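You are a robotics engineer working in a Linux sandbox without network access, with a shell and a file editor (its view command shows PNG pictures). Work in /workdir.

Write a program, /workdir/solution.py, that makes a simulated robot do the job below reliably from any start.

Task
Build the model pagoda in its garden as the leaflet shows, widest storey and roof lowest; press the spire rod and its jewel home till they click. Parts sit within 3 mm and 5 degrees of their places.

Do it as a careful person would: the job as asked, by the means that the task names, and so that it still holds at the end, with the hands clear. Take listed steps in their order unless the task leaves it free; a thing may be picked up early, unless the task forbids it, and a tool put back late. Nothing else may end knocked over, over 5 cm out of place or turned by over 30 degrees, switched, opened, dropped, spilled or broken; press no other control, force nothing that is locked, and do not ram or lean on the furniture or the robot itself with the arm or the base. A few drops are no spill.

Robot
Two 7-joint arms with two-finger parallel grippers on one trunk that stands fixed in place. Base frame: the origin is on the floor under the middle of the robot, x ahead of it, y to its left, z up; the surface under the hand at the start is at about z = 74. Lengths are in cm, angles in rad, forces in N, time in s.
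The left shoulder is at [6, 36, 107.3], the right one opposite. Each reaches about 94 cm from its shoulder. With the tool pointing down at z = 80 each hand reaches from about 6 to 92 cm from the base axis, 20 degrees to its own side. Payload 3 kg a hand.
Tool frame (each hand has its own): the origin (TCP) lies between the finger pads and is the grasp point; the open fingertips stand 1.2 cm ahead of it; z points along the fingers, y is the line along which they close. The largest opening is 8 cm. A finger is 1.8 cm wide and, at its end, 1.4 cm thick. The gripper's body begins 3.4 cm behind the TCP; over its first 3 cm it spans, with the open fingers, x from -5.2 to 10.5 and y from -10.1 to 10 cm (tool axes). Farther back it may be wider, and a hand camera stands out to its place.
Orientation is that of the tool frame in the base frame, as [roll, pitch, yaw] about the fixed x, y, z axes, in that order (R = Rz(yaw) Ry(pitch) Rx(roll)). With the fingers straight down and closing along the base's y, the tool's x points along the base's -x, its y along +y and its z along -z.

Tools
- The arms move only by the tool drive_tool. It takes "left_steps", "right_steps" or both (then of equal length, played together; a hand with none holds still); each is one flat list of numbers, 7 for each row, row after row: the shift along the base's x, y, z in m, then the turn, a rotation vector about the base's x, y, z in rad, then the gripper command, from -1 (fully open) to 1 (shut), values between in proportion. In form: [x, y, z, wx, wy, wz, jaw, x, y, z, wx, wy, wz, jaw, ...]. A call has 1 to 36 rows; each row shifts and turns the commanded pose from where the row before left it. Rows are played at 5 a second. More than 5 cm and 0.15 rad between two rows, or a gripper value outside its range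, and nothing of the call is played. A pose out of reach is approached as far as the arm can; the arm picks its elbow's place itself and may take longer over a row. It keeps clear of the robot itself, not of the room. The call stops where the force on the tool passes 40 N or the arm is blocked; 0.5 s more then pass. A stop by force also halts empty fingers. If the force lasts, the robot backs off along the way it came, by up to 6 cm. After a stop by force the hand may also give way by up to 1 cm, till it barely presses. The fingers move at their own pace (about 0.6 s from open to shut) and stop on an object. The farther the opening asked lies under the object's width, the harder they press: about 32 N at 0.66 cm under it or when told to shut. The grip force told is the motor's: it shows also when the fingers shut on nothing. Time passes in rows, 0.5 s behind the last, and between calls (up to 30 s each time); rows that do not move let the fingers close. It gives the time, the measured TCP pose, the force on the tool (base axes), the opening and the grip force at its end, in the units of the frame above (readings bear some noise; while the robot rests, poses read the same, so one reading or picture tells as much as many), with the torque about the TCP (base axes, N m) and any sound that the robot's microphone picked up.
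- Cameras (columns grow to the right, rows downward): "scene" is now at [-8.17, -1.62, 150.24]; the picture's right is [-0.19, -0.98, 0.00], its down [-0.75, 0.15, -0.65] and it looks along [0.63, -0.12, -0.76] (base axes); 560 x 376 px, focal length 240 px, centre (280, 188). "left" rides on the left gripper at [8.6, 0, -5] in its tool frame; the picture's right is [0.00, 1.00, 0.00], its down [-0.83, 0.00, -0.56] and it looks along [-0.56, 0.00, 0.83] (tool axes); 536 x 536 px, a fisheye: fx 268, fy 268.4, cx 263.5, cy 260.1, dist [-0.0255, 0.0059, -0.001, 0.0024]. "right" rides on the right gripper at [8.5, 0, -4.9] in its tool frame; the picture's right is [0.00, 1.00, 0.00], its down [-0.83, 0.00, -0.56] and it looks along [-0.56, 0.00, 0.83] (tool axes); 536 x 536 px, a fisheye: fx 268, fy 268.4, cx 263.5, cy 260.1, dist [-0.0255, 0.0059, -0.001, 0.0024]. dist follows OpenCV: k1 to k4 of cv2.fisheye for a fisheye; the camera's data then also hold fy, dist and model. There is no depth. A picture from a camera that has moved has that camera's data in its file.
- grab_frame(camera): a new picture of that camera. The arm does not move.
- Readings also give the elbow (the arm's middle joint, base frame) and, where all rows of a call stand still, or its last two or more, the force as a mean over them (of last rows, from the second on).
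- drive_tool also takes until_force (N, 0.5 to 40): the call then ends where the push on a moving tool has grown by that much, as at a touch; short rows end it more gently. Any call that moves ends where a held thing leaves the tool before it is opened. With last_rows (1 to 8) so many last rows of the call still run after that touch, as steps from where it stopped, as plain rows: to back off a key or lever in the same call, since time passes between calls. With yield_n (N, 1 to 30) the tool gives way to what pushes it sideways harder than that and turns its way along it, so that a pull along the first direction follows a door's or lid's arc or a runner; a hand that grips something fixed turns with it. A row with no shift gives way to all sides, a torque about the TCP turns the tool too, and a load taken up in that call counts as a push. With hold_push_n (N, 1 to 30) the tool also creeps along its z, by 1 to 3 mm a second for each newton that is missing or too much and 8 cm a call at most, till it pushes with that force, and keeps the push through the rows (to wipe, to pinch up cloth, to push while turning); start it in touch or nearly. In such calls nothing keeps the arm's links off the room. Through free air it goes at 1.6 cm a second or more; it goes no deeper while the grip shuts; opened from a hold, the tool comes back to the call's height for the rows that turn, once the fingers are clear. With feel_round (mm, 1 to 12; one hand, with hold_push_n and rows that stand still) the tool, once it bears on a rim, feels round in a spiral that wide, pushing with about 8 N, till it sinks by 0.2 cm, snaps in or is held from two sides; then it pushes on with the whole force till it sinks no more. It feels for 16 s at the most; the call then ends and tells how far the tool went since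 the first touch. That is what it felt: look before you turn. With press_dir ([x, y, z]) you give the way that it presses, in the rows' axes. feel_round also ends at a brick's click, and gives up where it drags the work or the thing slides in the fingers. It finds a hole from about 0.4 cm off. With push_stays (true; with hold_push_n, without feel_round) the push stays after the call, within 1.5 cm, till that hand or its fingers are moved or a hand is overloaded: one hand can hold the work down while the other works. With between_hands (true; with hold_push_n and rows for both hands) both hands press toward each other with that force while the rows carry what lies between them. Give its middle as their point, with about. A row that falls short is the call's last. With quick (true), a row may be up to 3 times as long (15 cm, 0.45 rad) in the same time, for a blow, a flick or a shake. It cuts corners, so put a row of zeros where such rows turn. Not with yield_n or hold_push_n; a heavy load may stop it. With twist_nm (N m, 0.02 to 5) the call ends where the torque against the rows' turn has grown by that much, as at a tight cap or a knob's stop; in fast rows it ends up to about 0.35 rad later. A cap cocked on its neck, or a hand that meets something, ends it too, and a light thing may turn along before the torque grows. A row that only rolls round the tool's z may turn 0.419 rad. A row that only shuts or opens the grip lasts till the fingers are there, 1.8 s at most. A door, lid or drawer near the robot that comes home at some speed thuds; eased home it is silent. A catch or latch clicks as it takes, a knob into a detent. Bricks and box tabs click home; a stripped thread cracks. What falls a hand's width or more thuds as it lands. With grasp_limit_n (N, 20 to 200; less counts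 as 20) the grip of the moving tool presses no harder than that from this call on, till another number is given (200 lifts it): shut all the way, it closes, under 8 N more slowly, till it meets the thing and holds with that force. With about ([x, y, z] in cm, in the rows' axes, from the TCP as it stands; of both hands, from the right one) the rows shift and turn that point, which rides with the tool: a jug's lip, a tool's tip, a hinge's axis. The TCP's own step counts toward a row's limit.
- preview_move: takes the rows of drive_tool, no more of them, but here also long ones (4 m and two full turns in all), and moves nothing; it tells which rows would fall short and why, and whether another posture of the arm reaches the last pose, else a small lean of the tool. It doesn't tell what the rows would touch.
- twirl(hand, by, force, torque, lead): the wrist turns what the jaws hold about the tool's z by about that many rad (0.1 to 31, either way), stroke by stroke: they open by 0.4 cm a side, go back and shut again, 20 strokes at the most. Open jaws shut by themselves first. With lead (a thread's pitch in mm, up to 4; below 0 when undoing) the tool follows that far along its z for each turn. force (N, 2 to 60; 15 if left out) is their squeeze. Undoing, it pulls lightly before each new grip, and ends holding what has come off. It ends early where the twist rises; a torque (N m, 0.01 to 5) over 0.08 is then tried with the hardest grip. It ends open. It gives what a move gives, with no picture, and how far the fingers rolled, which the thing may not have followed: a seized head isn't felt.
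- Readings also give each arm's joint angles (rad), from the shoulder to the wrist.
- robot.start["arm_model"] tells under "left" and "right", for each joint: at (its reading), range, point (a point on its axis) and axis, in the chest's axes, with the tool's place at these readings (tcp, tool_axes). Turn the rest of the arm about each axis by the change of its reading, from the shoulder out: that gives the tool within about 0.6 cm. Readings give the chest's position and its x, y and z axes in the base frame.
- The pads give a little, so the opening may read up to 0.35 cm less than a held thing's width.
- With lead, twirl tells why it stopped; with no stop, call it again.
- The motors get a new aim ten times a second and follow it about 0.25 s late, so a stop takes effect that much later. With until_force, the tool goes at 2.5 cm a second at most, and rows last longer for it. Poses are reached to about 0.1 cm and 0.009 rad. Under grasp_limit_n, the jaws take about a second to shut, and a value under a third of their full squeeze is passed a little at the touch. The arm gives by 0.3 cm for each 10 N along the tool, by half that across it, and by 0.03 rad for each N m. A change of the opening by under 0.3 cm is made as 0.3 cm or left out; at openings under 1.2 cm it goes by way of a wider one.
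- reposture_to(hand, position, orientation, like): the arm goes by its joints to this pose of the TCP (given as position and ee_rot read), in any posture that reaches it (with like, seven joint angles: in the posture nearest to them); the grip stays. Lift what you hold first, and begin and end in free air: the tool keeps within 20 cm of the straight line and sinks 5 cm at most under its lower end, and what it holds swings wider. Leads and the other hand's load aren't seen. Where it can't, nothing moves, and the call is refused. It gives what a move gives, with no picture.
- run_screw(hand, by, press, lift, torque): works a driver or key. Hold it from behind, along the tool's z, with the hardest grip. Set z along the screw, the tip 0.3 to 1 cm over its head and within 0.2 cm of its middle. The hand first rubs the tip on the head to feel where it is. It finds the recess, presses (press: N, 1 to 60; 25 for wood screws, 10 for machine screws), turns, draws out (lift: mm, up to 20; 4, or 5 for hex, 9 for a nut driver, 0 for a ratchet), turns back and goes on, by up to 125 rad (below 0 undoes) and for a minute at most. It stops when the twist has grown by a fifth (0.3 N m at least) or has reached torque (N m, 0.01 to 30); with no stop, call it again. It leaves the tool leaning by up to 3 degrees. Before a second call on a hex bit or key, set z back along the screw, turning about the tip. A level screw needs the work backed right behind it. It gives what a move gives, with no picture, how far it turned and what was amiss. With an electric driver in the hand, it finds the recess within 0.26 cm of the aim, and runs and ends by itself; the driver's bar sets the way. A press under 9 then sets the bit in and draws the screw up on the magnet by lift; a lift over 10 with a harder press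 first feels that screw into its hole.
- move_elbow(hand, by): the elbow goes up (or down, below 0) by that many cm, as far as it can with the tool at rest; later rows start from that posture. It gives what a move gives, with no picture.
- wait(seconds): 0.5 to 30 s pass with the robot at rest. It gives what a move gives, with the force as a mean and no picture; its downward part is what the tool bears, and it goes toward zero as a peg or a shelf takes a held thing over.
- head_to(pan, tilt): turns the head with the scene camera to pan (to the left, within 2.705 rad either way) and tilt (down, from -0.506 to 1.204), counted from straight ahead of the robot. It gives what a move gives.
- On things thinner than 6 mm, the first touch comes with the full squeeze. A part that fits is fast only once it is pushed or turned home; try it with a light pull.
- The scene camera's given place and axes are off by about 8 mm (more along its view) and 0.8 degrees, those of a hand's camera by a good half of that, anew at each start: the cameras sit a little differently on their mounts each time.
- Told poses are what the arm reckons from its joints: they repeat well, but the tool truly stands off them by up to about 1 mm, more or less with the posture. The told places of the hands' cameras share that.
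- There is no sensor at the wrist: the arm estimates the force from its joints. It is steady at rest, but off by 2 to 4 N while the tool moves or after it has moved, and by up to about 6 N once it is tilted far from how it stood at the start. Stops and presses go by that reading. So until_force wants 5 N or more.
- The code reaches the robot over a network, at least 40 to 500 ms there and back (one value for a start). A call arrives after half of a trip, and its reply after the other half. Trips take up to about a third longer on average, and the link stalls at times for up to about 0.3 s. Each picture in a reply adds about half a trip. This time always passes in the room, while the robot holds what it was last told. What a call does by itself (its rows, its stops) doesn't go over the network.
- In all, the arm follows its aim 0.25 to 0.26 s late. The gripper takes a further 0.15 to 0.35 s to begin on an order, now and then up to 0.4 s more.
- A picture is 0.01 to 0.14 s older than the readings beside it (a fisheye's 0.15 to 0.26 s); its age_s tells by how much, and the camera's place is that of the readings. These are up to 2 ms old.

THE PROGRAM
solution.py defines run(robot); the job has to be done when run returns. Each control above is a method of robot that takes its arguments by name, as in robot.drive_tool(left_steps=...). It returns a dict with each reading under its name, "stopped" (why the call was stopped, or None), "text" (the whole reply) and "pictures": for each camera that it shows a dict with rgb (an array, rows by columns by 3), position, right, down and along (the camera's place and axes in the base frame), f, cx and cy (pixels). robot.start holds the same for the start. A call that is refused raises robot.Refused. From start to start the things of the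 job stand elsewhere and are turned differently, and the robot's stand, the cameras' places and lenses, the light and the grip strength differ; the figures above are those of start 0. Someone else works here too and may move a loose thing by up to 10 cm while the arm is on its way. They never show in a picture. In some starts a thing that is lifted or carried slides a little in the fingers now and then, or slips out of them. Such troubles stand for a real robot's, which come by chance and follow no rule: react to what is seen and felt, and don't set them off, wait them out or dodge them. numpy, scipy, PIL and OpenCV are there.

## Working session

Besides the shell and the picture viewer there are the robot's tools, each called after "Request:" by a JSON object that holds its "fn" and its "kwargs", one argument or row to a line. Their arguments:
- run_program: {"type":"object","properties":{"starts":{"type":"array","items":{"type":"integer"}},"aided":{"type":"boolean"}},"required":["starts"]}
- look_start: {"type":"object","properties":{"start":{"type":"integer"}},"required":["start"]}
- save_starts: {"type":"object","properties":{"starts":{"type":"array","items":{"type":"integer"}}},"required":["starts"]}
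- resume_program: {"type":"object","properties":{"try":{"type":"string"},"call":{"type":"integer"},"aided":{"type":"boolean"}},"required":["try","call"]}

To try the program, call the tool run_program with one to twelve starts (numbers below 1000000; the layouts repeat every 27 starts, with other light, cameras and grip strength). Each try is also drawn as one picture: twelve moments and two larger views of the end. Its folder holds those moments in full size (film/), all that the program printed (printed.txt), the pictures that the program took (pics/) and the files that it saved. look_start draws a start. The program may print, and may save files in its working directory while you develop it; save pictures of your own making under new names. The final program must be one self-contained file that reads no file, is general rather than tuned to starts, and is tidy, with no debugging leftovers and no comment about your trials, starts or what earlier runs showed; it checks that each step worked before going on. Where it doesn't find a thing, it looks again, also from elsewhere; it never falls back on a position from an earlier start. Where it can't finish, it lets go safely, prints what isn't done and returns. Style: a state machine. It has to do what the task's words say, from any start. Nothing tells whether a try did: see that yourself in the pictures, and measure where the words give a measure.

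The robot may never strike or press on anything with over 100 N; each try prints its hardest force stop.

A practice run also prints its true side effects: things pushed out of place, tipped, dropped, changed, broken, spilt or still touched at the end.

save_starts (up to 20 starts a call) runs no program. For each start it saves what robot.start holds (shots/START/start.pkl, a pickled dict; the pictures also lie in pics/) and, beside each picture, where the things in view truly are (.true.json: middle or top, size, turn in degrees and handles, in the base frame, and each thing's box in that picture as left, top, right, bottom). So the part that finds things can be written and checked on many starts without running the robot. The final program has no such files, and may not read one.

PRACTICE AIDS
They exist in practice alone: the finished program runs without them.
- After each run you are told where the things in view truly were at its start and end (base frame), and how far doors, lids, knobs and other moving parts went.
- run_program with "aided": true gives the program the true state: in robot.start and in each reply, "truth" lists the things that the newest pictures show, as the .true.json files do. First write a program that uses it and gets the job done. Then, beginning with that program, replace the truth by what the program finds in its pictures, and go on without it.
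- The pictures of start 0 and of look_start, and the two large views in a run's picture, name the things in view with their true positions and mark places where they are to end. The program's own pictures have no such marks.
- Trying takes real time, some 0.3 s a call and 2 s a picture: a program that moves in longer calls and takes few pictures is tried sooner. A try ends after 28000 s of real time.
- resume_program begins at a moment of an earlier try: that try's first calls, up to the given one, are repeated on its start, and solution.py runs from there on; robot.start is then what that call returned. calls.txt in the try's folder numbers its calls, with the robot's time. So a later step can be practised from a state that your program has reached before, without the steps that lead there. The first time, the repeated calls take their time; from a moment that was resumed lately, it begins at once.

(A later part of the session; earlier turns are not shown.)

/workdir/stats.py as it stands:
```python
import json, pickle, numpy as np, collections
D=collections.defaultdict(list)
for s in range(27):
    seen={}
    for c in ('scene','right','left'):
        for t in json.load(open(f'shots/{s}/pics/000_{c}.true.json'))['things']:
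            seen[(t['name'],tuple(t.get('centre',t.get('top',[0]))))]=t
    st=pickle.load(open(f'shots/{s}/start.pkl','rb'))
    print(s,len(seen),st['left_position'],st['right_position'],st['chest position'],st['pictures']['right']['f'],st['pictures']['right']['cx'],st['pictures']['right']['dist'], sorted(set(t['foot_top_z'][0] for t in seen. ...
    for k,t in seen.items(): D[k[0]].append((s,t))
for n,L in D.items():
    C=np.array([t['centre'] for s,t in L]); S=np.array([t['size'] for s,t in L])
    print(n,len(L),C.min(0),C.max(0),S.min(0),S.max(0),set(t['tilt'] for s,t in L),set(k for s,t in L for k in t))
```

Request:
{"fn": "look_start", "kwargs": {
  "start": 4
}}

```text
t: 0.0
left_position: [51.6, 22.53, 108.77]
left_ee_rot: [3.142, -0.002, -3.142]
left_force: [0.0, 0.0, 0.0]
left_wrist_torque: [0.0, 0.0, 0.0]
left_opening: 8.0
left_finger_force: 0.1
left_joint angles: [0.157, -0.229, 0.122, 2.279, 0.031, 1.091, 0.262]
left_elbow: [6.59, 34.9, 139.9]
right_position: [47.48, -21.7, 105.7]
right_ee_rot: [3.141, 0.0, 3.14]
right_force: [0.0, 0.0, 0.0]
right_wrist_torque: [0.0, 0.0, 0.0]
right_opening: 8.0
right_finger_force: 0.0
right_joint angles: [0.182, -0.314, 0.145, 2.443, 0.052, 1.009, 0.291]
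right_elbow: [3.79, -35.21, 139.89]
chest position: [-0.01, 0.0, 107.31]
chest axes: [[1.0, -0.0004, 0.0], [0.0004, 1.0, 0.0], [0.0, 0.0, 1.0]]
head pan, tilt: [-0.218, 0.853]
pictures: runs/003_start4/pics/000_scene.png, runs/003_start4/pics/000_right.png, runs/003_start4/pics/000_left.png
```

View /workdir/runs/003_start4/pics/000_right.png

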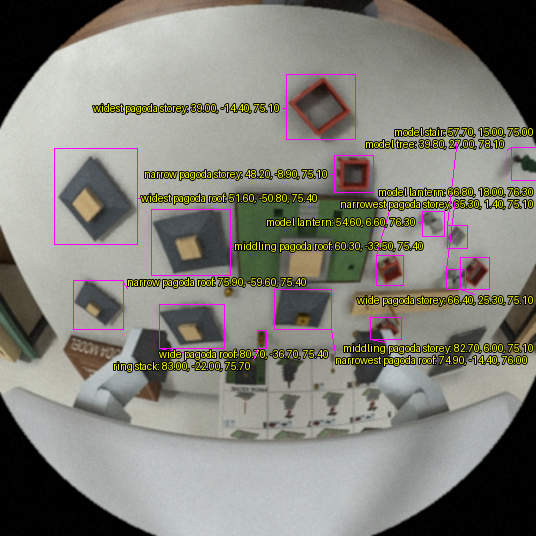

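```bash
cd /workdir; cat >> stats.py <<'E'
for n,L in D.items():
    for s,t in L:
        if t['tilt'] or t['foot_top_z'][0]!=74.0: print(s,t)
E
python3 stats.py | tail -5; python3 -c "
import cv2, numpy as np
for k in range(3):
    ims=[cv2.imread(f'shots/{i}/pics/000_right.png')[:440] for i in range(9*k,9*k+9)]
    for j,i in enumerate(ims): cv2.putText(i,str(9*k+j),(5,25),0,0.9,(0,255,255),2)
    g=np.vstack([np.hstack(ims[3*r:3*r+3]) for r in range(3)])
    cv2.imwrite(f'v/rights{k}.png',g)
    ims=[cv2.imread(f'shots/{i}/pics/000_left.png')[:440] for i in range(9*k,9*k+9)]
    for j,i in enumerate(ims): cv2.putText(i,str(9*k+j),(5,25),0,0.9,(0,255,255),2)
    g=np.vstack([np.hstack(ims[3*r:3*r+3]) for r in range(3)])
    cv2.imwrite(f'v/lefts{k}.png',g)
"
```

```text
spire dome 27 [ 41.4 -36.5  74.6] [85.1 22.2 74.6] [2.1 2.1 1.2] [2.1 2.1 1.2] {0} {'size', 'foot_top_z', 'centre', 'yaw', 'tilt', 'name', 'box'}
ring stack 27 [ 44.5 -27.7  75.7] [85.8 29.8 77.2] [1.7 1.7 3.4] [1.7 1.7 3.4] {0} {'size', 'foot_top_z', 'centre', 'yaw', 'tilt', 'name', 'box'}
11 {'name': 'model lantern', 'centre': [66.0, 3.9, 75.1], 'size': [2.3, 2.3, 4.7], 'yaw': -76.0, 'tilt': 87, 'foot_top_z': [73.8, 76.3], 'box': [115, 205, 147, 231]}
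8 {'name': 'ring stack', 'centre': [72.8, 29.8, 77.2], 'size': [1.7, 1.7, 3.4], 'yaw': -153.0, 'tilt': 0, 'foot_top_z': [75.5, 78.9], 'box': [271, 329, 283, 351]}
11 {'name': 'ring stack', 'centre': [73.6, 6.7, 77.2], 'size': [1.7, 1.7, 3.4], 'yaw': -129.0, 'tilt': 0, 'foot_top_z': [75.5, 78.9], 'box': [144, 260, 162, 283]}
```

View /workdir/v/rights1.png

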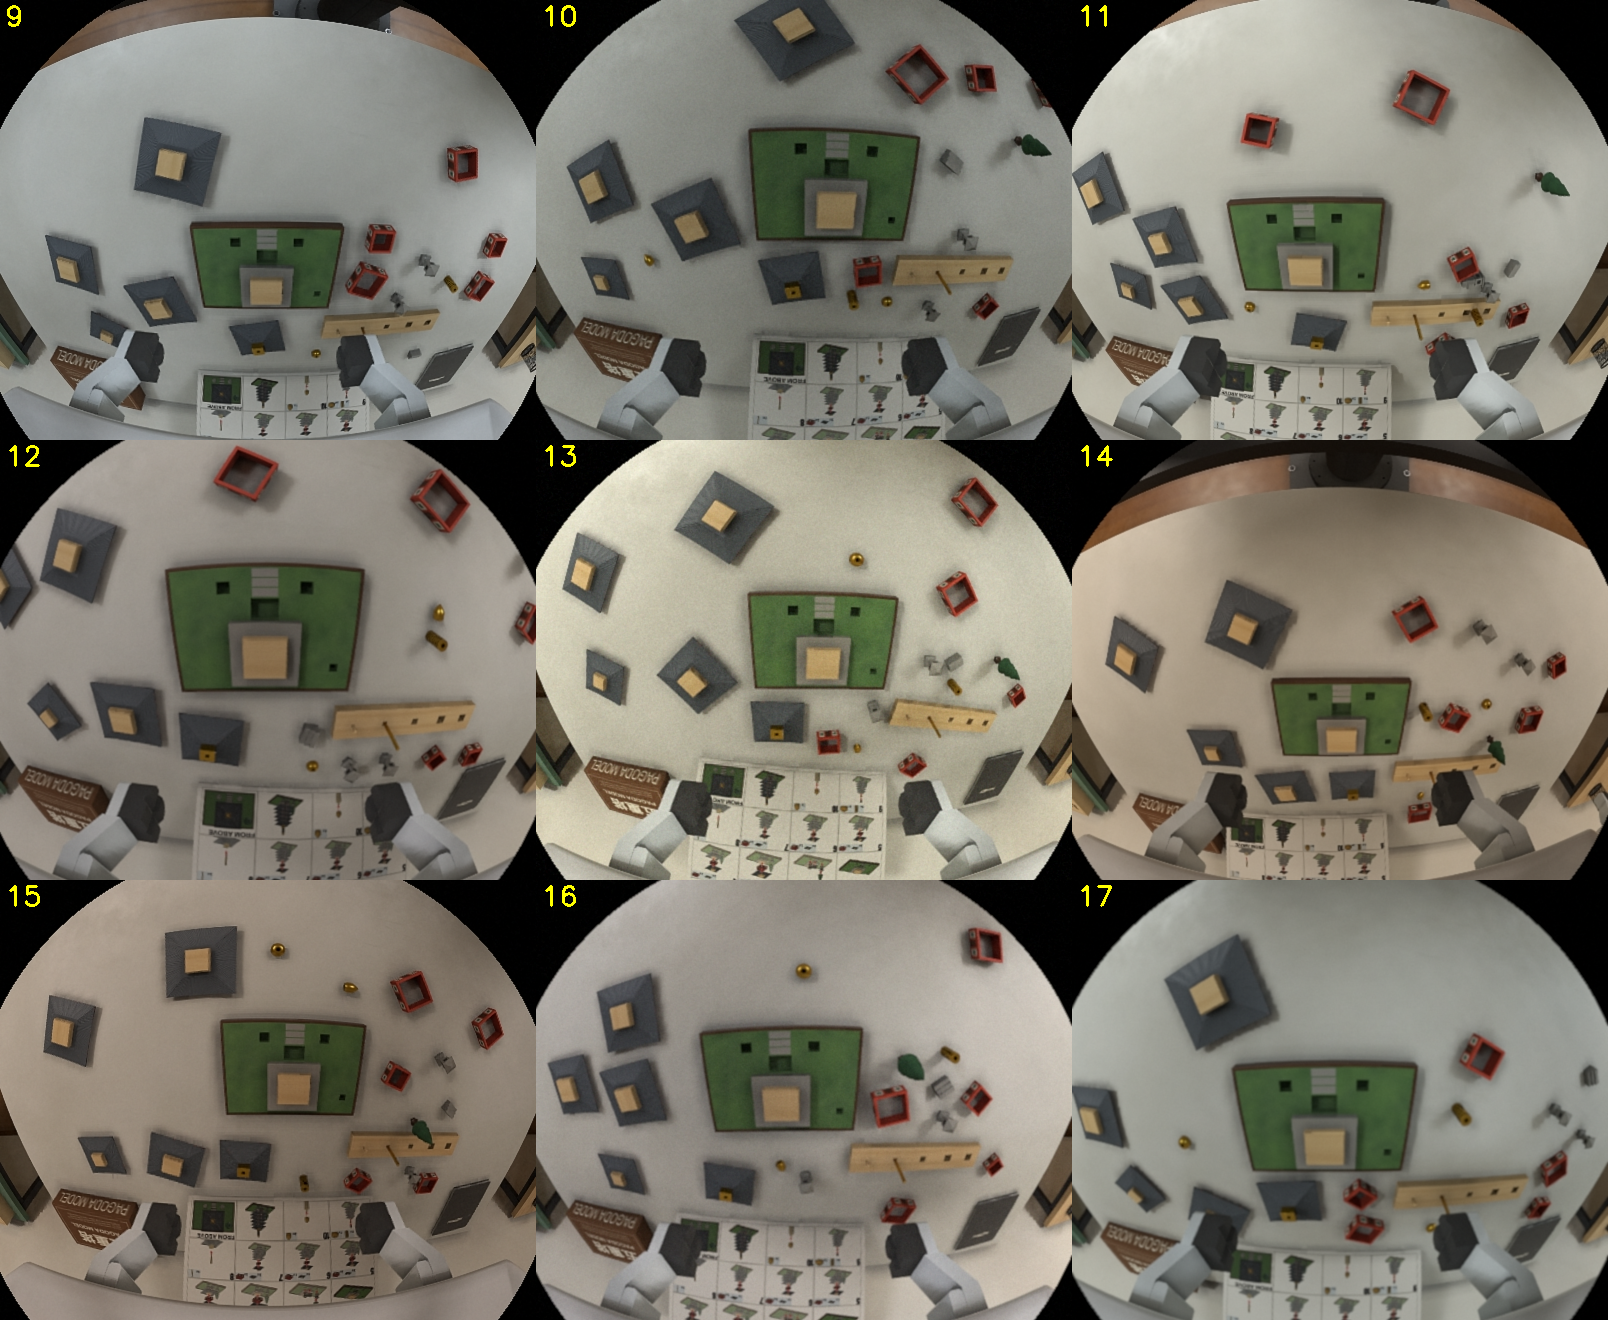

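```bash
cd /workdir; cat > explore1.py <<'E'
import numpy as np, cv2, time, pickle
from scipy.spatial.transform import Rotation as Rot
DOWN=np.diag([-1.,1,-1])
def Rz(a): return Rot.from_euler('z',a,degrees=True).as_matrix()
def Ry(a): return Rot.from_euler('y',a,degrees=True).as_matrix()
def run(robot):
    st={'r':robot.start}
    def pose(h):
        r=st['r']; return np.array(r[h+'_position']),Rot.from_euler('xyz',r[h+'_ee_rot']).as_matrix()
    def move(h,p,R,jaw=-1,**kw):
        p0,R0=pose(h); d=np.array(p)-p0; w=Rot.from_matrix(R@R0.T).as_rotvec()
        n=int(max(2,np.ceil(np.linalg.norm(d)/4),np.ceil(np.linalg.norm(w)/0.14)))
        rows=[list(d/n/100)+list(w/n)+[jaw]]*n
        t=time.time()
        r=robot.drive_tool(**{h+'_steps':[float(x) for q in rows for x in q]},**kw); st['r']=r
        print('move',h,np.round(p,2),'->',r[h+'_position'],r[h+'_ee_rot'],r['stopped'],r['t'],list(r.get('pictures',{})),round(time.time()-t,2))
        return r
    def shot(h,name):
        r=robot.grab_frame(camera=h)
        pickle.dump(r,open(name+'.pkl','wb'))
        print(name,list(r.keys()),list(r['pictures']))
    def cam_at(h,c,R):
        return move(h,np.array(c)-R@np.array([8.5,0,-4.9]),R)
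    r=move('left',[45,40,105],DOWN); print(r['text'])
    R=Ry(-40)@DOWN
    cam_at('right',[70,-12,100],R); shot('right','leaf0')
    cam_at('right',[78,-12,96],R); shot('right','leaf1')
    print(st['r']['text'])
    cam_at('right',[60,-15,105],R)
    R=Ry(20)@DOWN
    cam_at('right',[55,-14,100],R); shot('right','garden0')
    r=robot.preview_move(right_steps=[0.3,0,0,0,0,0,-1,0.1,0,0,0,0,0,-1]); print(r)
E
cp explore1.py solution.py
```

```text
(no output)
```

Request:
{"fn": "run_program", "kwargs": {
  "starts": [0],
  "aided": true
}}

```text
start 0: the program ran to its end; ended at 15 s after 9 calls; force stops 0; side effects: none; picture: runs/004_start0/film.png
truly, at the start (base frame, cm): widest pagoda storey middle [38.0, -6.1, 75.1], turned -60.0 degrees; widest pagoda roof middle [54.4, -52.7, 75.4], turned 132.0 degrees; wide pagoda storey middle [53.2, 12.2, 75.1], turned 80.0 degrees; wide pagoda roof middle [72.1, -36.2, 75.4], turned -94.0 degrees; middling pagoda storey middle [82.5, -1.4, 75.1], turned -162.0 degrees; middling pagoda roof middle [39.4, -27.3, 75.4], turned 137.0 degrees; narrow pagoda storey middle [43.1, 22.6, 75.1], turned 98.0 degrees; narrow pagoda roof middle [73.4, -50.4, 75.4], turned -96.0 degrees; narrowest pagoda storey middle [66.8, 17.1, 75.1], turned -120.0 degrees; narrowest pagoda roof middle [79.7, -13.4, 76.0], turned -82.0 degrees; model lantern middle [38.1, 14.2, 76.3], turned 138.0 degrees; model lantern middle [46.8, 13.4, 76.3], turned 79.0 degrees; model tree middle [88.1, 20.0, 78.1], turned 175.0 degrees; model stair middle [67.6, 31.2, 75.0], turned 125.0 degrees; spire dome middle [79.3, 19.4, 74.6], turned 86.0 degrees; ring stack middle [68.3, 8.8, 75.7], turned 55.0 degrees
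truly, at the end (base frame, cm): widest pagoda storey middle [38.0, -6.1, 75.1], turned -60.0 degrees; widest pagoda roof middle [54.4, -52.7, 75.4], turned 132.0 degrees; wide pagoda storey middle [53.2, 12.2, 75.1], turned 80.0 degrees; wide pagoda roof middle [72.1, -36.2, 75.4], turned -94.0 degrees; middling pagoda storey middle [82.5, -1.4, 75.1], turned -162.0 degrees; middling pagoda roof middle [39.4, -27.3, 75.4], turned 137.0 degrees; narrow pagoda storey middle [43.1, 22.6, 75.1], turned 98.0 degrees; narrow pagoda roof middle [73.4, -50.4, 75.4], turned -96.0 degrees; narrowest pagoda storey middle [66.8, 17.1, 75.1], turned -120.0 degrees; narrowest pagoda roof middle [79.7, -13.4, 76.0], turned -82.0 degrees; model lantern middle [38.1, 14.2, 76.3], turned 138.0 degrees; model lantern middle [46.8, 13.4, 76.3], turned 79.0 degrees; model tree middle [88.1, 20.0, 78.1], turned 175.0 degrees; model stair middle [67.6, 31.2, 75.0], turned 125.0 degrees; spire dome middle [79.3, 19.4, 74.6], turned 86.0 degrees; ring stack middle [68.3, 8.8, 75.7], turned 55.0 degrees
m is stretched; short by 15.6 cm and 0.0 rad; no clear posture reaches the last pose from here)', 'right hand would fall short': 'row 1, 2 (row 1: the arm is stretched; short by 15.6 cm and 0.0 rad; no clear posture reaches the last pose from here)', 'truth': [{'name': 'widest pagoda storey', 'centre': [38.0, -6.1, 75.1], 'size': [5.8, 5.8, 2.2], 'yaw': -60.0, 'tilt': 0, 'foot_top_z': [74.0, 76.2]}, {'name': 'widest pagoda roof', 'centre': [54.4, -52.7, 75.4], 'size': [11.4, 11.4, 2.9], 'yaw': 132.0, 'tilt': 0, 'foot_top_z': [74.0, 76.9]}, {'name': 'wide pagoda storey', 'centre': [53.2, 12.2, 75.1], 'size': [5.3, 5.3, 2.2], 'yaw': 80.0, 'tilt': 0, 'foot_top_z': [74.0, 76.2]}, {'name': 'wide pagoda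 roof', 'centre': [72.1, -36.2, 75.4], 'size': [10.9, 10.9, 2.9], 'yaw': -94.0, 'tilt': 0, 'foot_top_z': [74.0, 76.9]}, {'name': 'middling pagoda storey', 'centre': [82.5, -1.4, 75.1], 'size': [4.8, 4.8, 2.2], 'yaw': -162.0, 'tilt': 0, 'foot_top_z': [74.0, 76.2]}, {'name': 'middling pagoda roof', 'centre': [39.4, -27.3, 75.4], 'size': [10.4, 10.4, 2.9], 'yaw': 137.0, 'tilt': 0, 'foot_top_z': [74.0, 76.9]}, {'name': 'narrow pagoda storey', 'centre': [43.1, 22.6, 75.1], 'size': [4.3, 4.3, 2.2], 'yaw': 98.0, 'tilt': 0, 'foot_top_z': [74.0, 76.2]}, {'name': 'narrow pagoda roof', 'centre': [73.4, -50.4, 75.4], 'size': [9.9, 9.9, 2.9], 'yaw': -96.0, 'tilt': 0, 'foot_top_z': [74.0, 76.9]}, {'name': 'narrowest pagoda storey', 'centre': [66.8, 17.1, 75.1], 'size': [3.8, 3.8, 2.2], 'yaw': -120.0, 'tilt': 0, 'foot_top_z': [74.0, 76.2]}, {'name': 'narrowest pagoda roof', 'centre': [79.7, -13.4, 76.0], 'size': [9.4, 9.4, 4.1], 'yaw': -82.0, 'tilt': 0, 'foot_top_z': [74.0, 78.1]}, {'name': 'model lantern', 'centre': [38.1, 14.2, 76.3], 'size': [2.3, 2.3, 4.7], 'yaw': 138.0, 'tilt': 0, 'foot_top_z': [74.0, 78.7]}, {'name': 'model lantern', 'centre': [46.8, 13.4, 76.3], 'size': [2.3, 2.3, 4.7], 'yaw': 79.0, 'tilt': 0, 'foot_top_z': [74.0, 78.7]}, {'name': 'model tree', 'centre': [88.1, 20.0, 78.1], 'size': [3.4, 3.4, 8.3], 'yaw': 175.0, 'tilt': 0, 'foot_top_z': [74.0, 82.3]}, {'name': 'model stair', 'centre': [67.6, 31.2, 75.0], 'size': [3.0, 2.2, 2.0], 'yaw': 125.0, 'tilt': 0, 'foot_top_z': [74.0, 76.0]}, {'name': 'spire dome', 'centre': [79.3, 19.4, 74.6], 'size': [2.1, 2.1, 1.2], 'yaw': 86.0, 'tilt': 0, 'foot_top_z': [74.0, 75.2]}, {'name': 'ring stack', 'centre': [68.3, 8.8, 75.7], 'size': [1.7, 1.7, 3.4], 'yaw': 55.0, 'tilt': 0, 'foot_top_z': [74.0, 77.4]}], 'pictures': {}}
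```

```bash
cd /workdir; ls -R runs/004_start0; cut -c1-260 runs/004_start0/printed.txt | head -70; cat runs/004_start0/calls.txt | cut -c1-200
```

```text
runs/004_start0:
calls.txt
film
film.png
garden0.pkl
leaf0.pkl
leaf1.pkl
pics
printed.txt
solution.py

runs/004_start0/film:
00_0s.png
01_0s.png
02_5s.png
03_5s.png
04_5s.png
05_5s.png
06_10s.png
07_10s.png
08_10s.png
09_10s.png
10_15s.png
11_15s.png

runs/004_start0/pics:
000_left.json
000_left.png
000_right.json
000_right.png
000_scene.json
000_scene.png
003_right.json
003_right.png
006_right.json
006_right.png
010_right.json
010_right.png
move left [ 45  40 105] -> [44.97, 39.96, 105.04] [-3.138, 0.0, 3.14] None 2.0 [] 1.11
t: 2.0
left_position: [44.97, 39.96, 105.04]
left_ee_rot: [-3.138, 0.0, 3.14]
left_force: [-0.6, 0.5, 0.1]
left_wrist_torque: [-0.01, 0.15, 0.16]
left_opening: 8.01
left_finger_force: 0.0
left_joint angles: [0.054, -0.459, -0.152, 2.588, -0.075, 1.009, -0.044]
left_elbow: [-0.62, 37.6, 139.2]
right_position: [51.39, -21.49, 103.63]
right_ee_rot: [-3.14, 0.002, -3.14]
right_force: [-2.0, 0.9, 1.8]
right_wrist_torque: [-0.08, -0.2, -0.03]
right_opening: 8.01
right_finger_force: 0.0
right_joint angles: [0.211, -0.171, 0.098, 2.36, 0.019, 0.953, 0.295]
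right_elbow: [8.49, -34.69, 139.8]
left joints allow a turn about the tool's z of: [4.363, -2.967]
chest position: [-0.0, -0.02, 107.31]
chest axes: [[1.0, 0.0001, -0.0001], [-0.0001, 1.0, 0.0002], [0.0001, -0.0002, 1.0]]
head pan, tilt: [-0.195, 0.869]
move right [ 79.66 -12.   101.71] -> [79.59, -11.91, 101.69] [-3.14, 0.696, -3.136] None 4.7 [] 1.46
leaf0 ['stopped', 'text', 'taken', 'truth', 'pictures'] ['right']
move right [ 87.66 -12.    97.71] -> [87.64, -12.05, 97.72] [-3.14, 0.698, 3.136] None 7.4 [] 1.17
leaf1 ['stopped', 'text', 'taken', 'truth', 'pictures'] ['right']
t: 7.4
left_position: [44.98, 39.96, 105.03]
left_ee_rot: [3.142, -0.002, -3.141]
left_force: [0.1, -0.4, -0.5]
left_wrist_torque: [0.03, 0.27, -0.03]
left_opening: 8.01
left_finger_force: 0.1
left_joint angles: [0.054, -0.459, -0.148, 2.588, -0.079, 1.011, -0.04]
left_elbow: [-0.62, 37.6, 139.2]
right_position: [87.64, -12.05, 97.72]
right_ee_rot: [-3.14, 0.698, 3.136]
right_force: [-1.5, 1.4, 1.9]
right_wrist_torque: [-0.21, 0.0, -0.28]
right_opening: 8.01
right_finger_force: 0.1
right_joint angles: [0.293, 0.827, -0.014, 1.302, -0.496, 0.379, 0.696]
right_elbow: [33.59, -27.79, 122.61]
right joints allow a turn about the tool's z of: [2.094, -4.538]
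chest position: [-0.0, -0.01, 107.31]
chest axes: [[1.0, 0.0, -0.0001], [0.0, 1.0, 0.0001], [0.0001, -0.0001, 1.0]]
head pan, tilt: [-0.195, 0.869]
move right [ 69.66 -15.   106.71] -> [69.68, -14.96, 106.72] [3.136, 0.7, 3.137] None 10.4 [] 1.41
move right [ 61.31 -14.    92.49] -> [61.3, -13.96, 92.55] [3.142, -0.349, -3.14] None 13.2 [] 1.63
garden0 ['stopped', 'text', 'taken', 'truth', 'pictures'] ['right']
{'stopped': None, 'text': 'right hand would fall short: row 1, 2 (row 1: the arm is stretched; short by 15.6 cm and 0.0 rad; no clear posture reaches the last pose from here)', 'right hand would fall short': 'row 1, 2 (row 1: the arm is stretched; short by 15.
1 2.0 s drive_tool
2 4.7 s drive_tool
3 5.3 s grab_frame
4 7.4 s drive_tool
5 7.8 s grab_frame
6 10.4 s drive_tool
7 13.2 s drive_tool
8 13.7 s grab_frame
9 14.4 s preview_move
```

```bash
cd /workdir; cat > vlib.py <<'E'
import numpy as np, cv2, json, pickle
def load(path):
    c=json.load(open(path[:-4]+'.json'))
    for k in ('position','right','down','along','dist'):
        if k in c: c[k]=np.array(c[k],float)
    c['rgb']=cv2.imread(path)[:,:,::-1].copy()
    return c
def project(c,P):
    P=np.asarray(P,float); d=P-c['position']
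    x,y,z=d@c['right'],d@c['down'],d@c['along']
    if 'dist' not in c: return np.stack([c['cx']+c['f']*x/z,c['cy']+c['f']*y/z],-1)
    r=np.hypot(x,y)+1e-12; t=np.arctan2(r,z); k=c['dist']; t2=t*t
    td=t*(1+t2*(k[0]+t2*(k[1]+t2*(k[2]+t2*k[3]))))
    return np.stack([c['cx']+c['f']*td*x/r,c['cy']+c['fy']*td*y/r],-1)
def look(c,target,half,n=1000,up=(0,0,1),aspect=1.0):
    """virtual pinhole view toward target; half = half width in cm at the target"""
    t=np.array(target,float); a=t-c['position']; a/=np.linalg.norm(a)
    r=np.cross(a,up); r/=np.linalg.norm(r); d=np.cross(a,r)
    u=np.linspace(-half,half,n); v=np.linspace(-half*aspect,half*aspect,int(n*aspect))
    P=t+u[None,:,None]*r+v[:,None,None]*d
    m=project(c,P).astype(np.float32)
    return cv2.remap(c['rgb'][:,:,::-1],m[...,0],m[...,1],cv2.INTER_CUBIC)
def ortho(c,x0,x1,y0,y1,z,s):
    xs=np.arange(x1,x0,-1/s); ys=np.arange(y1,y0,-1/s)
    P=np.stack(np.broadcast_arrays(xs[:,None],ys[None,:],z),-1)
    m=project(c,P).astype(np.float32)
    return cv2.remap(c['rgb'][:,:,::-1],m[...,0],m[...,1],cv2.INTER_CUBIC)
E
python3 -c "
from vlib import *
c=load('runs/004_start0/pics/006_right.png')
cv2.imwrite('v/a.png',look(c,[101,-12,88],22,1400))
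"
```

```text
(no output)
```

View /workdir/v/a.png

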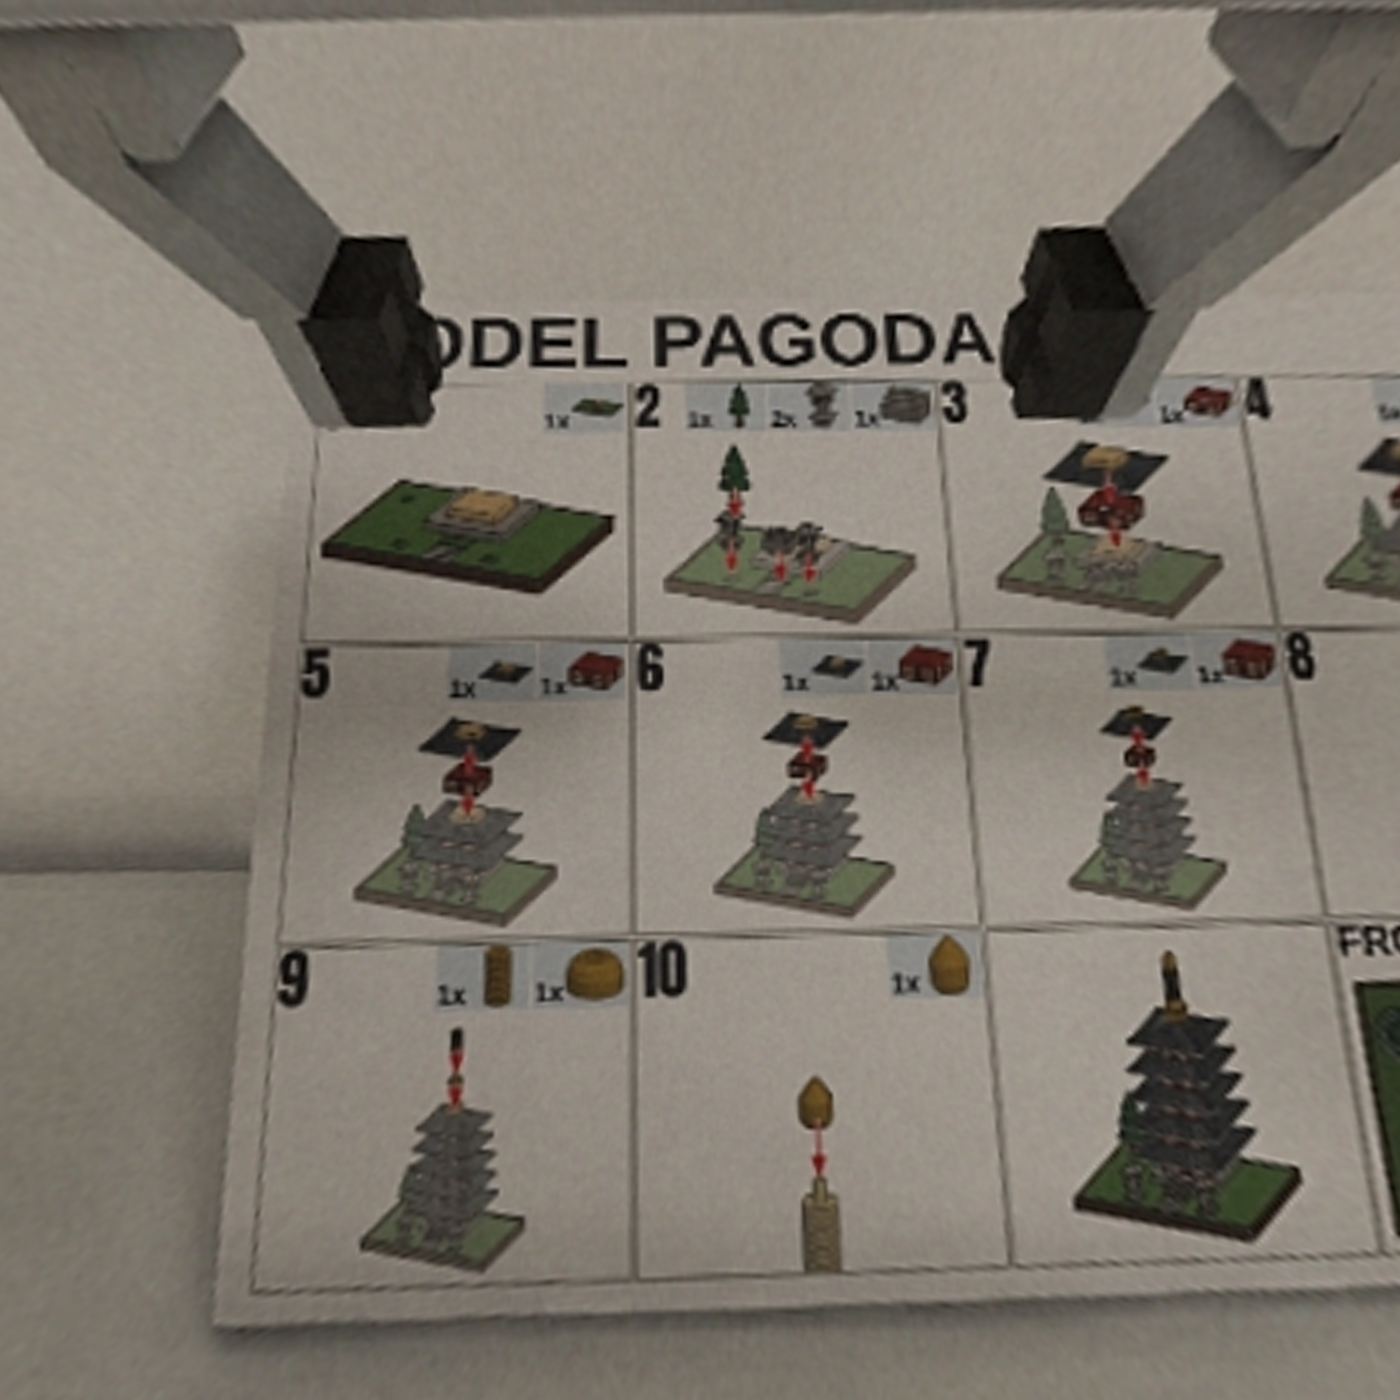

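```bash
cd /workdir; cat > dev.py <<'E'
import numpy as np, cv2, time, pickle
from scipy.spatial.transform import Rotation as Rot
DOWN=np.diag([-1.,1,-1])
def Rz(a): return Rot.from_euler('z',a,degrees=True).as_matrix()
def Ry(a): return Rot.from_euler('y',a,degrees=True).as_matrix()
def Rx(a): return Rot.from_euler('x',a,degrees=True).as_matrix()
class Dev:
    def __init__(s,robot): s.robot=robot; s.r=robot.start; s.jaw={'left':-1,'right':-1}; s.pics={}
    def pose(s,h):
        r=s.r; return np.array(r[h+'_position']),Rot.from_euler('xyz',r[h+'_ee_rot']).as_matrix()
    def move(s,h,p=None,R=None,op=None,step=4,hold=1,say=True,**kw):
        p0,R0=s.pose(h)
        if p is None: p=p0
        if R is None: R=R0
        if op is not None: s.jaw[h]=1-op/4
        d=np.array(p)-p0; w=Rot.from_matrix(R@R0.T).as_rotvec()
        n=int(max(1,np.ceil(np.linalg.norm(d)/step),np.ceil(np.linalg.norm(w)/0.14)))
        rows=[list(d/n/100)+list(w/n)+[s.jaw[h]]]*n+[[0]*6+[s.jaw[h]]]*hold
        r=s.robot.drive_tool(**{h+'_steps':[float(x) for q in rows for x in q]},**kw); s.r=r
        if say: print('move',h,np.round(p,2),'->',r[h+'_position'],r[h+'_ee_rot'],'F',r[h+'_force'],'op',r[h+'_opening'],r[h+'_finger_force'],r['stopped'],r['t'],{k:v for k,v in r.items() if not k.startswith(('left','right','chest','head')) and k not in('t','text','stopped','truth','pictures')})
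        return r
    def shot(s,h,name):
        r=s.robot.grab_frame(camera=h)
        c=dict(r['pictures'][h]); c['truth']=r.get('truth'); c['tcp']=s.pose(h) if h!='scene' else None; c['hand']=h
        pickle.dump(c,open(name+'.pkl','wb'))
    def cam_at(s,h,c,R,**kw):
        return s.move(h,np.array(c)-R@np.array([8.5,0,-4.9]),R,**kw)
    def view(s,h,name,t,dist,elev,yaw,pitch=0,up=7):
        R=Rz(yaw)@Ry(pitch)@DOWN
        c=np.array(t)+Rz(yaw)@np.array([-dist*np.cos(np.radians(elev)),0,dist*np.sin(np.radians(elev))])
        p0,R0=s.pose(h); p=c-R@np.array([8.5,0,-4.9]); z=max(88,p[2]) if up else p[2]
        if up:
            if p0[2]<z: s.move(h,[p0[0],p0[1],z],R0,say=False,hold=0)
            s.move(h,[p[0],p[1],z],R,say=False,hold=0)
        s.move(h,p,R,hold=2); s.shot(h,name)
E
cat dev.py > solution.py; cat >> solution.py <<'E'
def run(robot):
    d=Dev(robot)
    d.move('left',[40,45,105],DOWN)
    R=Ry(-40)@DOWN
    d.cam_at('right',[70,-12,100],R)
    d.cam_at('right',[82,-28,96],R,hold=2); d.shot('right','leafR')
    d.cam_at('right',[82,-18,100],R,hold=2); d.shot('right','leafT')
    d.cam_at('right',[65,-20,100],R)
    d.view('right','garden_a',[60,-15,76],16,75,0)
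    d.view('right','garden_b',[60,-15,76],16,35,0,-20)
    d.view('right','garden_c',[60,-15,76],16,35,80,-20)
    d.view('right','garden_d',[55,-15,76],10,75,0)
    d.view('right','garden_e',[66,-8,76],10,75,0)
    d.view('right','jewel_a',[74,-24.5,74.5],9,75,0)
    d.view('right','jewel_b',[74,-24.5,74.5],11,45,0)
    d.view('right','toproof_a',[79.7,-13.4,78],9,70,8)
    d.view('right','toproof_b',[79.7,-13.4,76],15,35,8,-30)
    d.view('right','roof_a',[54.4,-52.7,76],12,75,-48)
    d.view('right','roof_b',[54.4,-52.7,75],17,19,-48,-40)
    d.view('right','storey_a',[38,-6.1,75],10,75,30)
    d.view('right','storey_b',[38,-6.1,75],12,27,30,-35)
    d.move('right',[35,-10,95]); d.move('right',[40,-45,105],DOWN)
    d.view('left','lantern_a',[38.1,14.2,76.3],12,20,-42,-40)
    d.view('left','lantern_b',[38.1,14.2,76.3],11,70,-42,0)
    d.view('left','stair_a',[67.6,31.2,75],12,27,35,-35)
    d.view('left','stair_b',[67.6,31.2,75],9,70,35,0)
    d.view('left','stair_c',[67.6,31.2,75],12,27,-55,-35)
    d.view('left','ring_a',[68.3,8.8,75.7],12,25,25,-35)
    d.view('left','ring_b',[68.3,8.8,77],9,80,0,10)
    d.view('left','rod_a',[75,4,79],11,20,10,-35)
    d.view('left','dome_a',[79.3,19.4,74.6],12,75,-20,15)
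    d.view('left','tree_a',[88.1,20,78],13,20,-30,-40)
    d.move('left',[70,25,100])
E
```

```text
(no output)
```

Request:
{"fn": "run_program", "kwargs": {
  "starts": [0]
}}

```text
start 0: the program ran to its end; ended at 176 s after 100 calls; force stops 1, the hardest at 60 N; side effects: none; picture: runs/005_start0/film.png
truly, at the start (base frame, cm): widest pagoda storey middle [38.0, -6.1, 75.1], turned -60.0 degrees; widest pagoda roof middle [54.4, -52.7, 75.4], turned 132.0 degrees; wide pagoda storey middle [53.2, 12.2, 75.1], turned 80.0 degrees; wide pagoda roof middle [72.1, -36.2, 75.4], turned -94.0 degrees; middling pagoda storey middle [82.5, -1.4, 75.1], turned -162.0 degrees; middling pagoda roof middle [39.4, -27.3, 75.4], turned 137.0 degrees; narrow pagoda storey middle [43.1, 22.6, 75.1], turned 98.0 degrees; narrow pagoda roof middle [73.4, -50.4, 75.4], turned -96.0 degrees; narrowest pagoda storey middle [66.8, 17.1, 75.1], turned -120.0 degrees; narrowest pagoda roof middle [79.7, -13.4, 76.0], turned -82.0 degrees; model lantern middle [38.1, 14.2, 76.3], turned 138.0 degrees; model lantern middle [46.8, 13.4, 76.3], turned 79.0 degrees; model tree middle [88.1, 20.0, 78.1], turned 175.0 degrees; model stair middle [67.6, 31.2, 75.0], turned 125.0 degrees; spire dome middle [79.3, 19.4, 74.6], turned 86.0 degrees; ring stack middle [68.3, 8.8, 75.7], turned 55.0 degrees
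truly, at the end (base frame, cm): widest pagoda storey middle [38.0, -6.1, 75.1], turned -60.0 degrees; widest pagoda roof middle [54.4, -52.7, 75.4], turned 132.0 degrees; wide pagoda storey middle [53.2, 12.2, 75.1], turned 80.0 degrees; wide pagoda roof middle [72.1, -36.2, 75.4], turned -94.0 degrees; middling pagoda storey middle [82.5, -1.4, 75.1], turned -162.0 degrees; middling pagoda roof middle [39.4, -27.3, 75.4], turned 137.0 degrees; narrow pagoda storey middle [43.1, 22.6, 75.1], turned 98.0 degrees; narrow pagoda roof middle [73.4, -50.4, 75.4], turned -96.0 degrees; narrowest pagoda storey middle [66.8, 17.1, 75.1], turned -120.0 degrees; narrowest pagoda roof middle [82.0, -18.5, 76.0], turned -81.0 degrees; model lantern middle [38.1, 14.2, 76.3], turned 138.0 degrees; model lantern middle [46.8, 13.4, 76.3], turned 79.0 degrees; model tree middle [88.1, 20.0, 78.1], turned 175.0 degrees; model stair middle [67.6, 31.2, 75.0], turned 125.0 degrees; spire dome middle [79.3, 19.4, 74.6], turned 86.0 degrees; ring stack middle [68.3, 8.8, 75.7], turned 55.0 degrees
1.6] op 8.01 0.0 None 84.7 {'stops so far': '1, the hardest at 60 N'}
move right [43.12 -3.14 79.76] -> [43.14, -3.17, 79.73] [-3.142, 0.001, -2.62] F [-0.6, 1.1, 1.8] op 8.01 0.0 None 92.5 {'stops so far': '1, the hardest at 60 N'}
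move right [37.2  -6.56 81.31] -> [37.16, -6.48, 85.01] [-3.138, 0.607, -2.616] F [-0.6, 2.8, 0.8] op 8.01 0.0 None 98.2 {'stops so far': '1, the hardest at 60 N'}
move right [ 35 -10  95] -> [35.07, -9.98, 95.07] [3.141, 0.606, -2.616] F [-0.6, 2.5, 0.5] op 8.01 0.1 None 100.9 {'stops so far': '1, the hardest at 60 N'}
move right [ 40 -45 105] -> [39.99, -44.97, 104.98] [-3.138, 0.005, 3.138] F [-0.4, 1.8, 2.1] op 8.01 0.1 None 106.5 {'stops so far': '1, the hardest at 60 N'}
move left [36.9  15.28 82.11] -> [36.92, 15.27, 82.13] [-3.137, 0.703, 2.412] F [-2.9, -0.5, 0.2] op 8.01 0.1 None 112.4 {'stops so far': '1, the hardest at 60 N'}
move left [41.62 11.03 81.74] -> [41.62, 11.07, 81.73] [3.138, 0.005, 2.402] F [-0.8, 0.4, -0.4] op 8.01 0.0 None 118.6 {'stops so far': '1, the hardest at 60 N'}
move left [66.85 30.67 81.31] -> [66.77, 30.61, 81.25] [3.134, 0.611, -2.538] F [-1.6, -1.3, 0.9] op 8.01 0.0 None 126.0 {'stops so far': '1, the hardest at 60 N'}
move left [72.04 34.31 78.56] -> [72.02, 34.41, 78.52] [-3.135, 0.002, -2.534] F [-0.8, 0.9, -0.5] op 8.01 0.1 None 132.2 {'stops so far': '1, the hardest at 60 N'}
move left [67.07 31.95 81.31] -> [67.08, 31.9, 81.29] [3.14, 0.607, 2.18] F [-2.7, -0.8, 0.7] op 8.01 0.0 None 139.7 {'stops so far': '1, the hardest at 60 N'}
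move left [67.3   8.33 81.63] -> [67.35, 8.25, 81.68] [-3.14, 0.607, -2.703] F [-1.6, -0.2, 2.7] op 8.01 0.0 None 146.9 {'stops so far': '1, the hardest at 60 N'}
move left [74.26  8.8  79.56] -> [74.81, 8.37, 81.91] [-3.068, -0.155, 3.131] F [-1.8, 1.0, 37.7] op 8.01 0.2 None 153.8 {'stops so far': '1, the hardest at 60 N'}
move left [74.45  3.9  83.62] -> [74.39, 3.91, 83.56] [3.138, 0.607, -2.969] F [-2.7, -2.2, 2.5] op 8.01 0.0 None 160.1 {'stops so far': '1, the hardest at 60 N'}
move left [82.9  18.09 79.26] -> [81.42, 15.84, 87.71] [3.112, -0.119, 2.878] F [0.9, 0.4, 0.1] op 8.01 0.0 None 166.5 {'stops so far': '1, the hardest at 60 N'}
move left [85.89 21.28 84.16] -> [85.95, 21.24, 84.12] [3.14, 0.698, 2.622] F [-3.1, -1.4, 1.3] op 8.01 0.1 None 172.5 {'stops so far': '1, the hardest at 60 N'}
move left [ 70  25 100] -> [70.0, 25.09, 100.0] [3.14, 0.699, 2.622] F [-2.7, -2.1, 1.6] op 8.01 0.0 None 175.6 {'stops so far': '1, the hardest at 60 N'}
```

```bash
cd /workdir; cut -c1-200 runs/005_start0/printed.txt | head -24; python3 -c "
from vlib import *
L=lambda n: pickle.load(open(f'runs/005_start0/{n}.pkl','rb'))
a=look(L('leafR'),[103,-32,82],12,800); b=look(L('leafT'),[104,-22,97],16,800)
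cv2.imwrite('v/a.png',np.hstack([a,b]))
T=[('garden_a',[60,-15,76],13),('garden_b',[60,-15,76],13),('garden_c',[60,-15,76],12),('garden_d',[55,-15,76],7),('toproof_a',[79.7,-13.4,78],5),('toproof_b',[79.7,-13.4,76],7)]
ims=[look(L(n),t,h,540) for n,t,h in T]
cv2.imwrite('v/b.png',np.vstack([np.hstack(ims[:3]),np.hstack(ims[3:])]))
"
```

```text
move left [ 40  45 105] -> [39.94, 45.03, 105.0] [-3.14, -0.002, 3.14] F [0.5, 0.3, -1.4] op 8.01 0.1 None 2.4 {}
move right [ 79.66 -12.   101.71] -> [79.64, -11.99, 101.7] [3.14, 0.695, 3.138] F [-0.9, 2.1, 0.7] op 8.01 0.0 None 5.2 {}
move right [ 91.66 -28.    97.71] -> [91.68, -28.06, 97.7] [-3.14, 0.7, 3.142] F [-1.6, 1.1, 1.3] op 8.01 0.1 None 7.8 {}
move right [ 91.66 -18.   101.71] -> [91.65, -17.97, 101.75] [-3.141, 0.7, 3.142] F [-1.8, 3.4, 0.3] op 8.01 0.0 None 10.6 {}
move right [ 74.66 -20.   101.71] -> [74.67, -20.04, 101.7] [3.14, 0.7, 3.142] F [0.1, 1.9, 0.7] op 8.01 0.0 None 13.5 {}
move right [ 64.36 -15.    86.55] -> [64.33, -14.97, 86.46] [3.14, 0.0, -3.14] F [-0.8, 1.2, 2.2] op 8.01 0.1 None 17.3 {}
move right [ 56.56 -15.    83.48] -> [56.57, -14.94, 83.53] [3.14, 0.346, 3.141] F [0.0, 0.8, 0.1] op 8.01 0.1 None 22.9 {}
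move right [ 59.4  -18.39  83.48] -> [59.53, -18.43, 83.61] [3.14, 0.346, -1.745] F [-0.3, 1.8, 1.1] op 8.01 0.0 None 31.5 {}
move right [ 60.91 -15.    80.76] -> [60.95, -14.95, 80.8] [3.136, 0.003, -3.136] F [-1.1, 0.9, 1.3] op 8.01 0.0 None 38.6 {}
move right [71.91 -8.   80.76] -> [71.9, -7.93, 80.83] [3.138, 0.007, -3.138] F [-0.3, 1.5, 2.4] op 8.01 0.1 None 44.7 {}
move right [ 80.17 -24.5   78.29] -> [80.25, -24.49, 79.29] [3.131, 0.002, -3.141] F [-2.5, 0.6, 5.5] op 8.01 0.1 stopped in row 5 (right hand): the force on the tool passed its limit at 60 N (the rea
move right [ 74.72 -24.5   77.38] -> [74.74, -24.52, 77.38] [-3.139, -0.002, 3.141] F [-0.1, 0.5, 1.7] op 8.01 0.2 None 57.5 {'stops so far': '1, the hardest at 60 N'}
move right [ 85.07 -12.65  81.56] -> [83.77, -13.96, 86.98] [3.138, 0.006, -3.016] F [-1.0, 1.3, 0.9] op 8.01 0.0 None 64.5 {'stops so far': '1, the hardest at 60 N'}
move right [ 77.25 -13.74  84.61] -> [77.21, -13.74, 84.59] [3.138, 0.522, -3.004] F [0.7, 1.9, 1.7] op 8.01 0.1 None 70.3 {'stops so far': '1, the hardest at 60 N'}
move right [ 58.01 -56.71  82.69] -> [58.02, -56.83, 82.63] [-3.136, 0.003, 2.309] F [0.2, 1.1, 2.8] op 8.01 0.1 None 77.3 {'stops so far': '1, the hardest at 60 N'}
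move right [ 50.11 -47.93  82.24] -> [50.08, -47.89, 82.23] [3.135, 0.7, 2.302] F [-1.6, 1.5, 1.6] op 8.01 0.0 None 84.7 {'stops so far': '1, the hardest at 60 N'}
move right [43.12 -3.14 79.76] -> [43.14, -3.17, 79.73] [-3.142, 0.001, -2.62] F [-0.6, 1.1, 1.8] op 8.01 0.0 None 92.5 {'stops so far': '1, the hardest at 60 N'}
move right [37.2  -6.56 81.31] -> [37.16, -6.48, 85.01] [-3.138, 0.607, -2.616] F [-0.6, 2.8, 0.8] op 8.01 0.0 None 98.2 {'stops so far': '1, the hardest at 60 N'}
move right [ 35 -10  95] -> [35.07, -9.98, 95.07] [3.141, 0.606, -2.616] F [-0.6, 2.5, 0.5] op 8.01 0.1 None 100.9 {'stops so far': '1, the hardest at 60 N'}
move right [ 40 -45 105] -> [39.99, -44.97, 104.98] [-3.138, 0.005, 3.138] F [-0.4, 1.8, 2.1] op 8.01 0.1 None 106.5 {'stops so far': '1, the hardest at 60 N'}
move left [36.9  15.28 82.11] -> [36.92, 15.27, 82.13] [-3.137, 0.703, 2.412] F [-2.9, -0.5, 0.2] op 8.01 0.1 None 112.4 {'stops so far': '1, the hardest at 60 N'}
move left [41.62 11.03 81.74] -> [41.62, 11.07, 81.73] [3.138, 0.005, 2.402] F [-0.8, 0.4, -0.4] op 8.01 0.0 None 118.6 {'stops so far': '1, the hardest at 60 N'}
move left [66.85 30.67 81.31] -> [66.77, 30.61, 81.25] [3.134, 0.611, -2.538] F [-1.6, -1.3, 0.9] op 8.01 0.0 None 126.0 {'stops so far': '1, the hardest at 60 N'}
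move left [72.04 34.31 78.56] -> [72.02, 34.41, 78.52] [-3.135, 0.002, -2.534] F [-0.8, 0.9, -0.5] op 8.01 0.1 None 132.2 {'stops so far': '1, the hardest at 60 N'}
```

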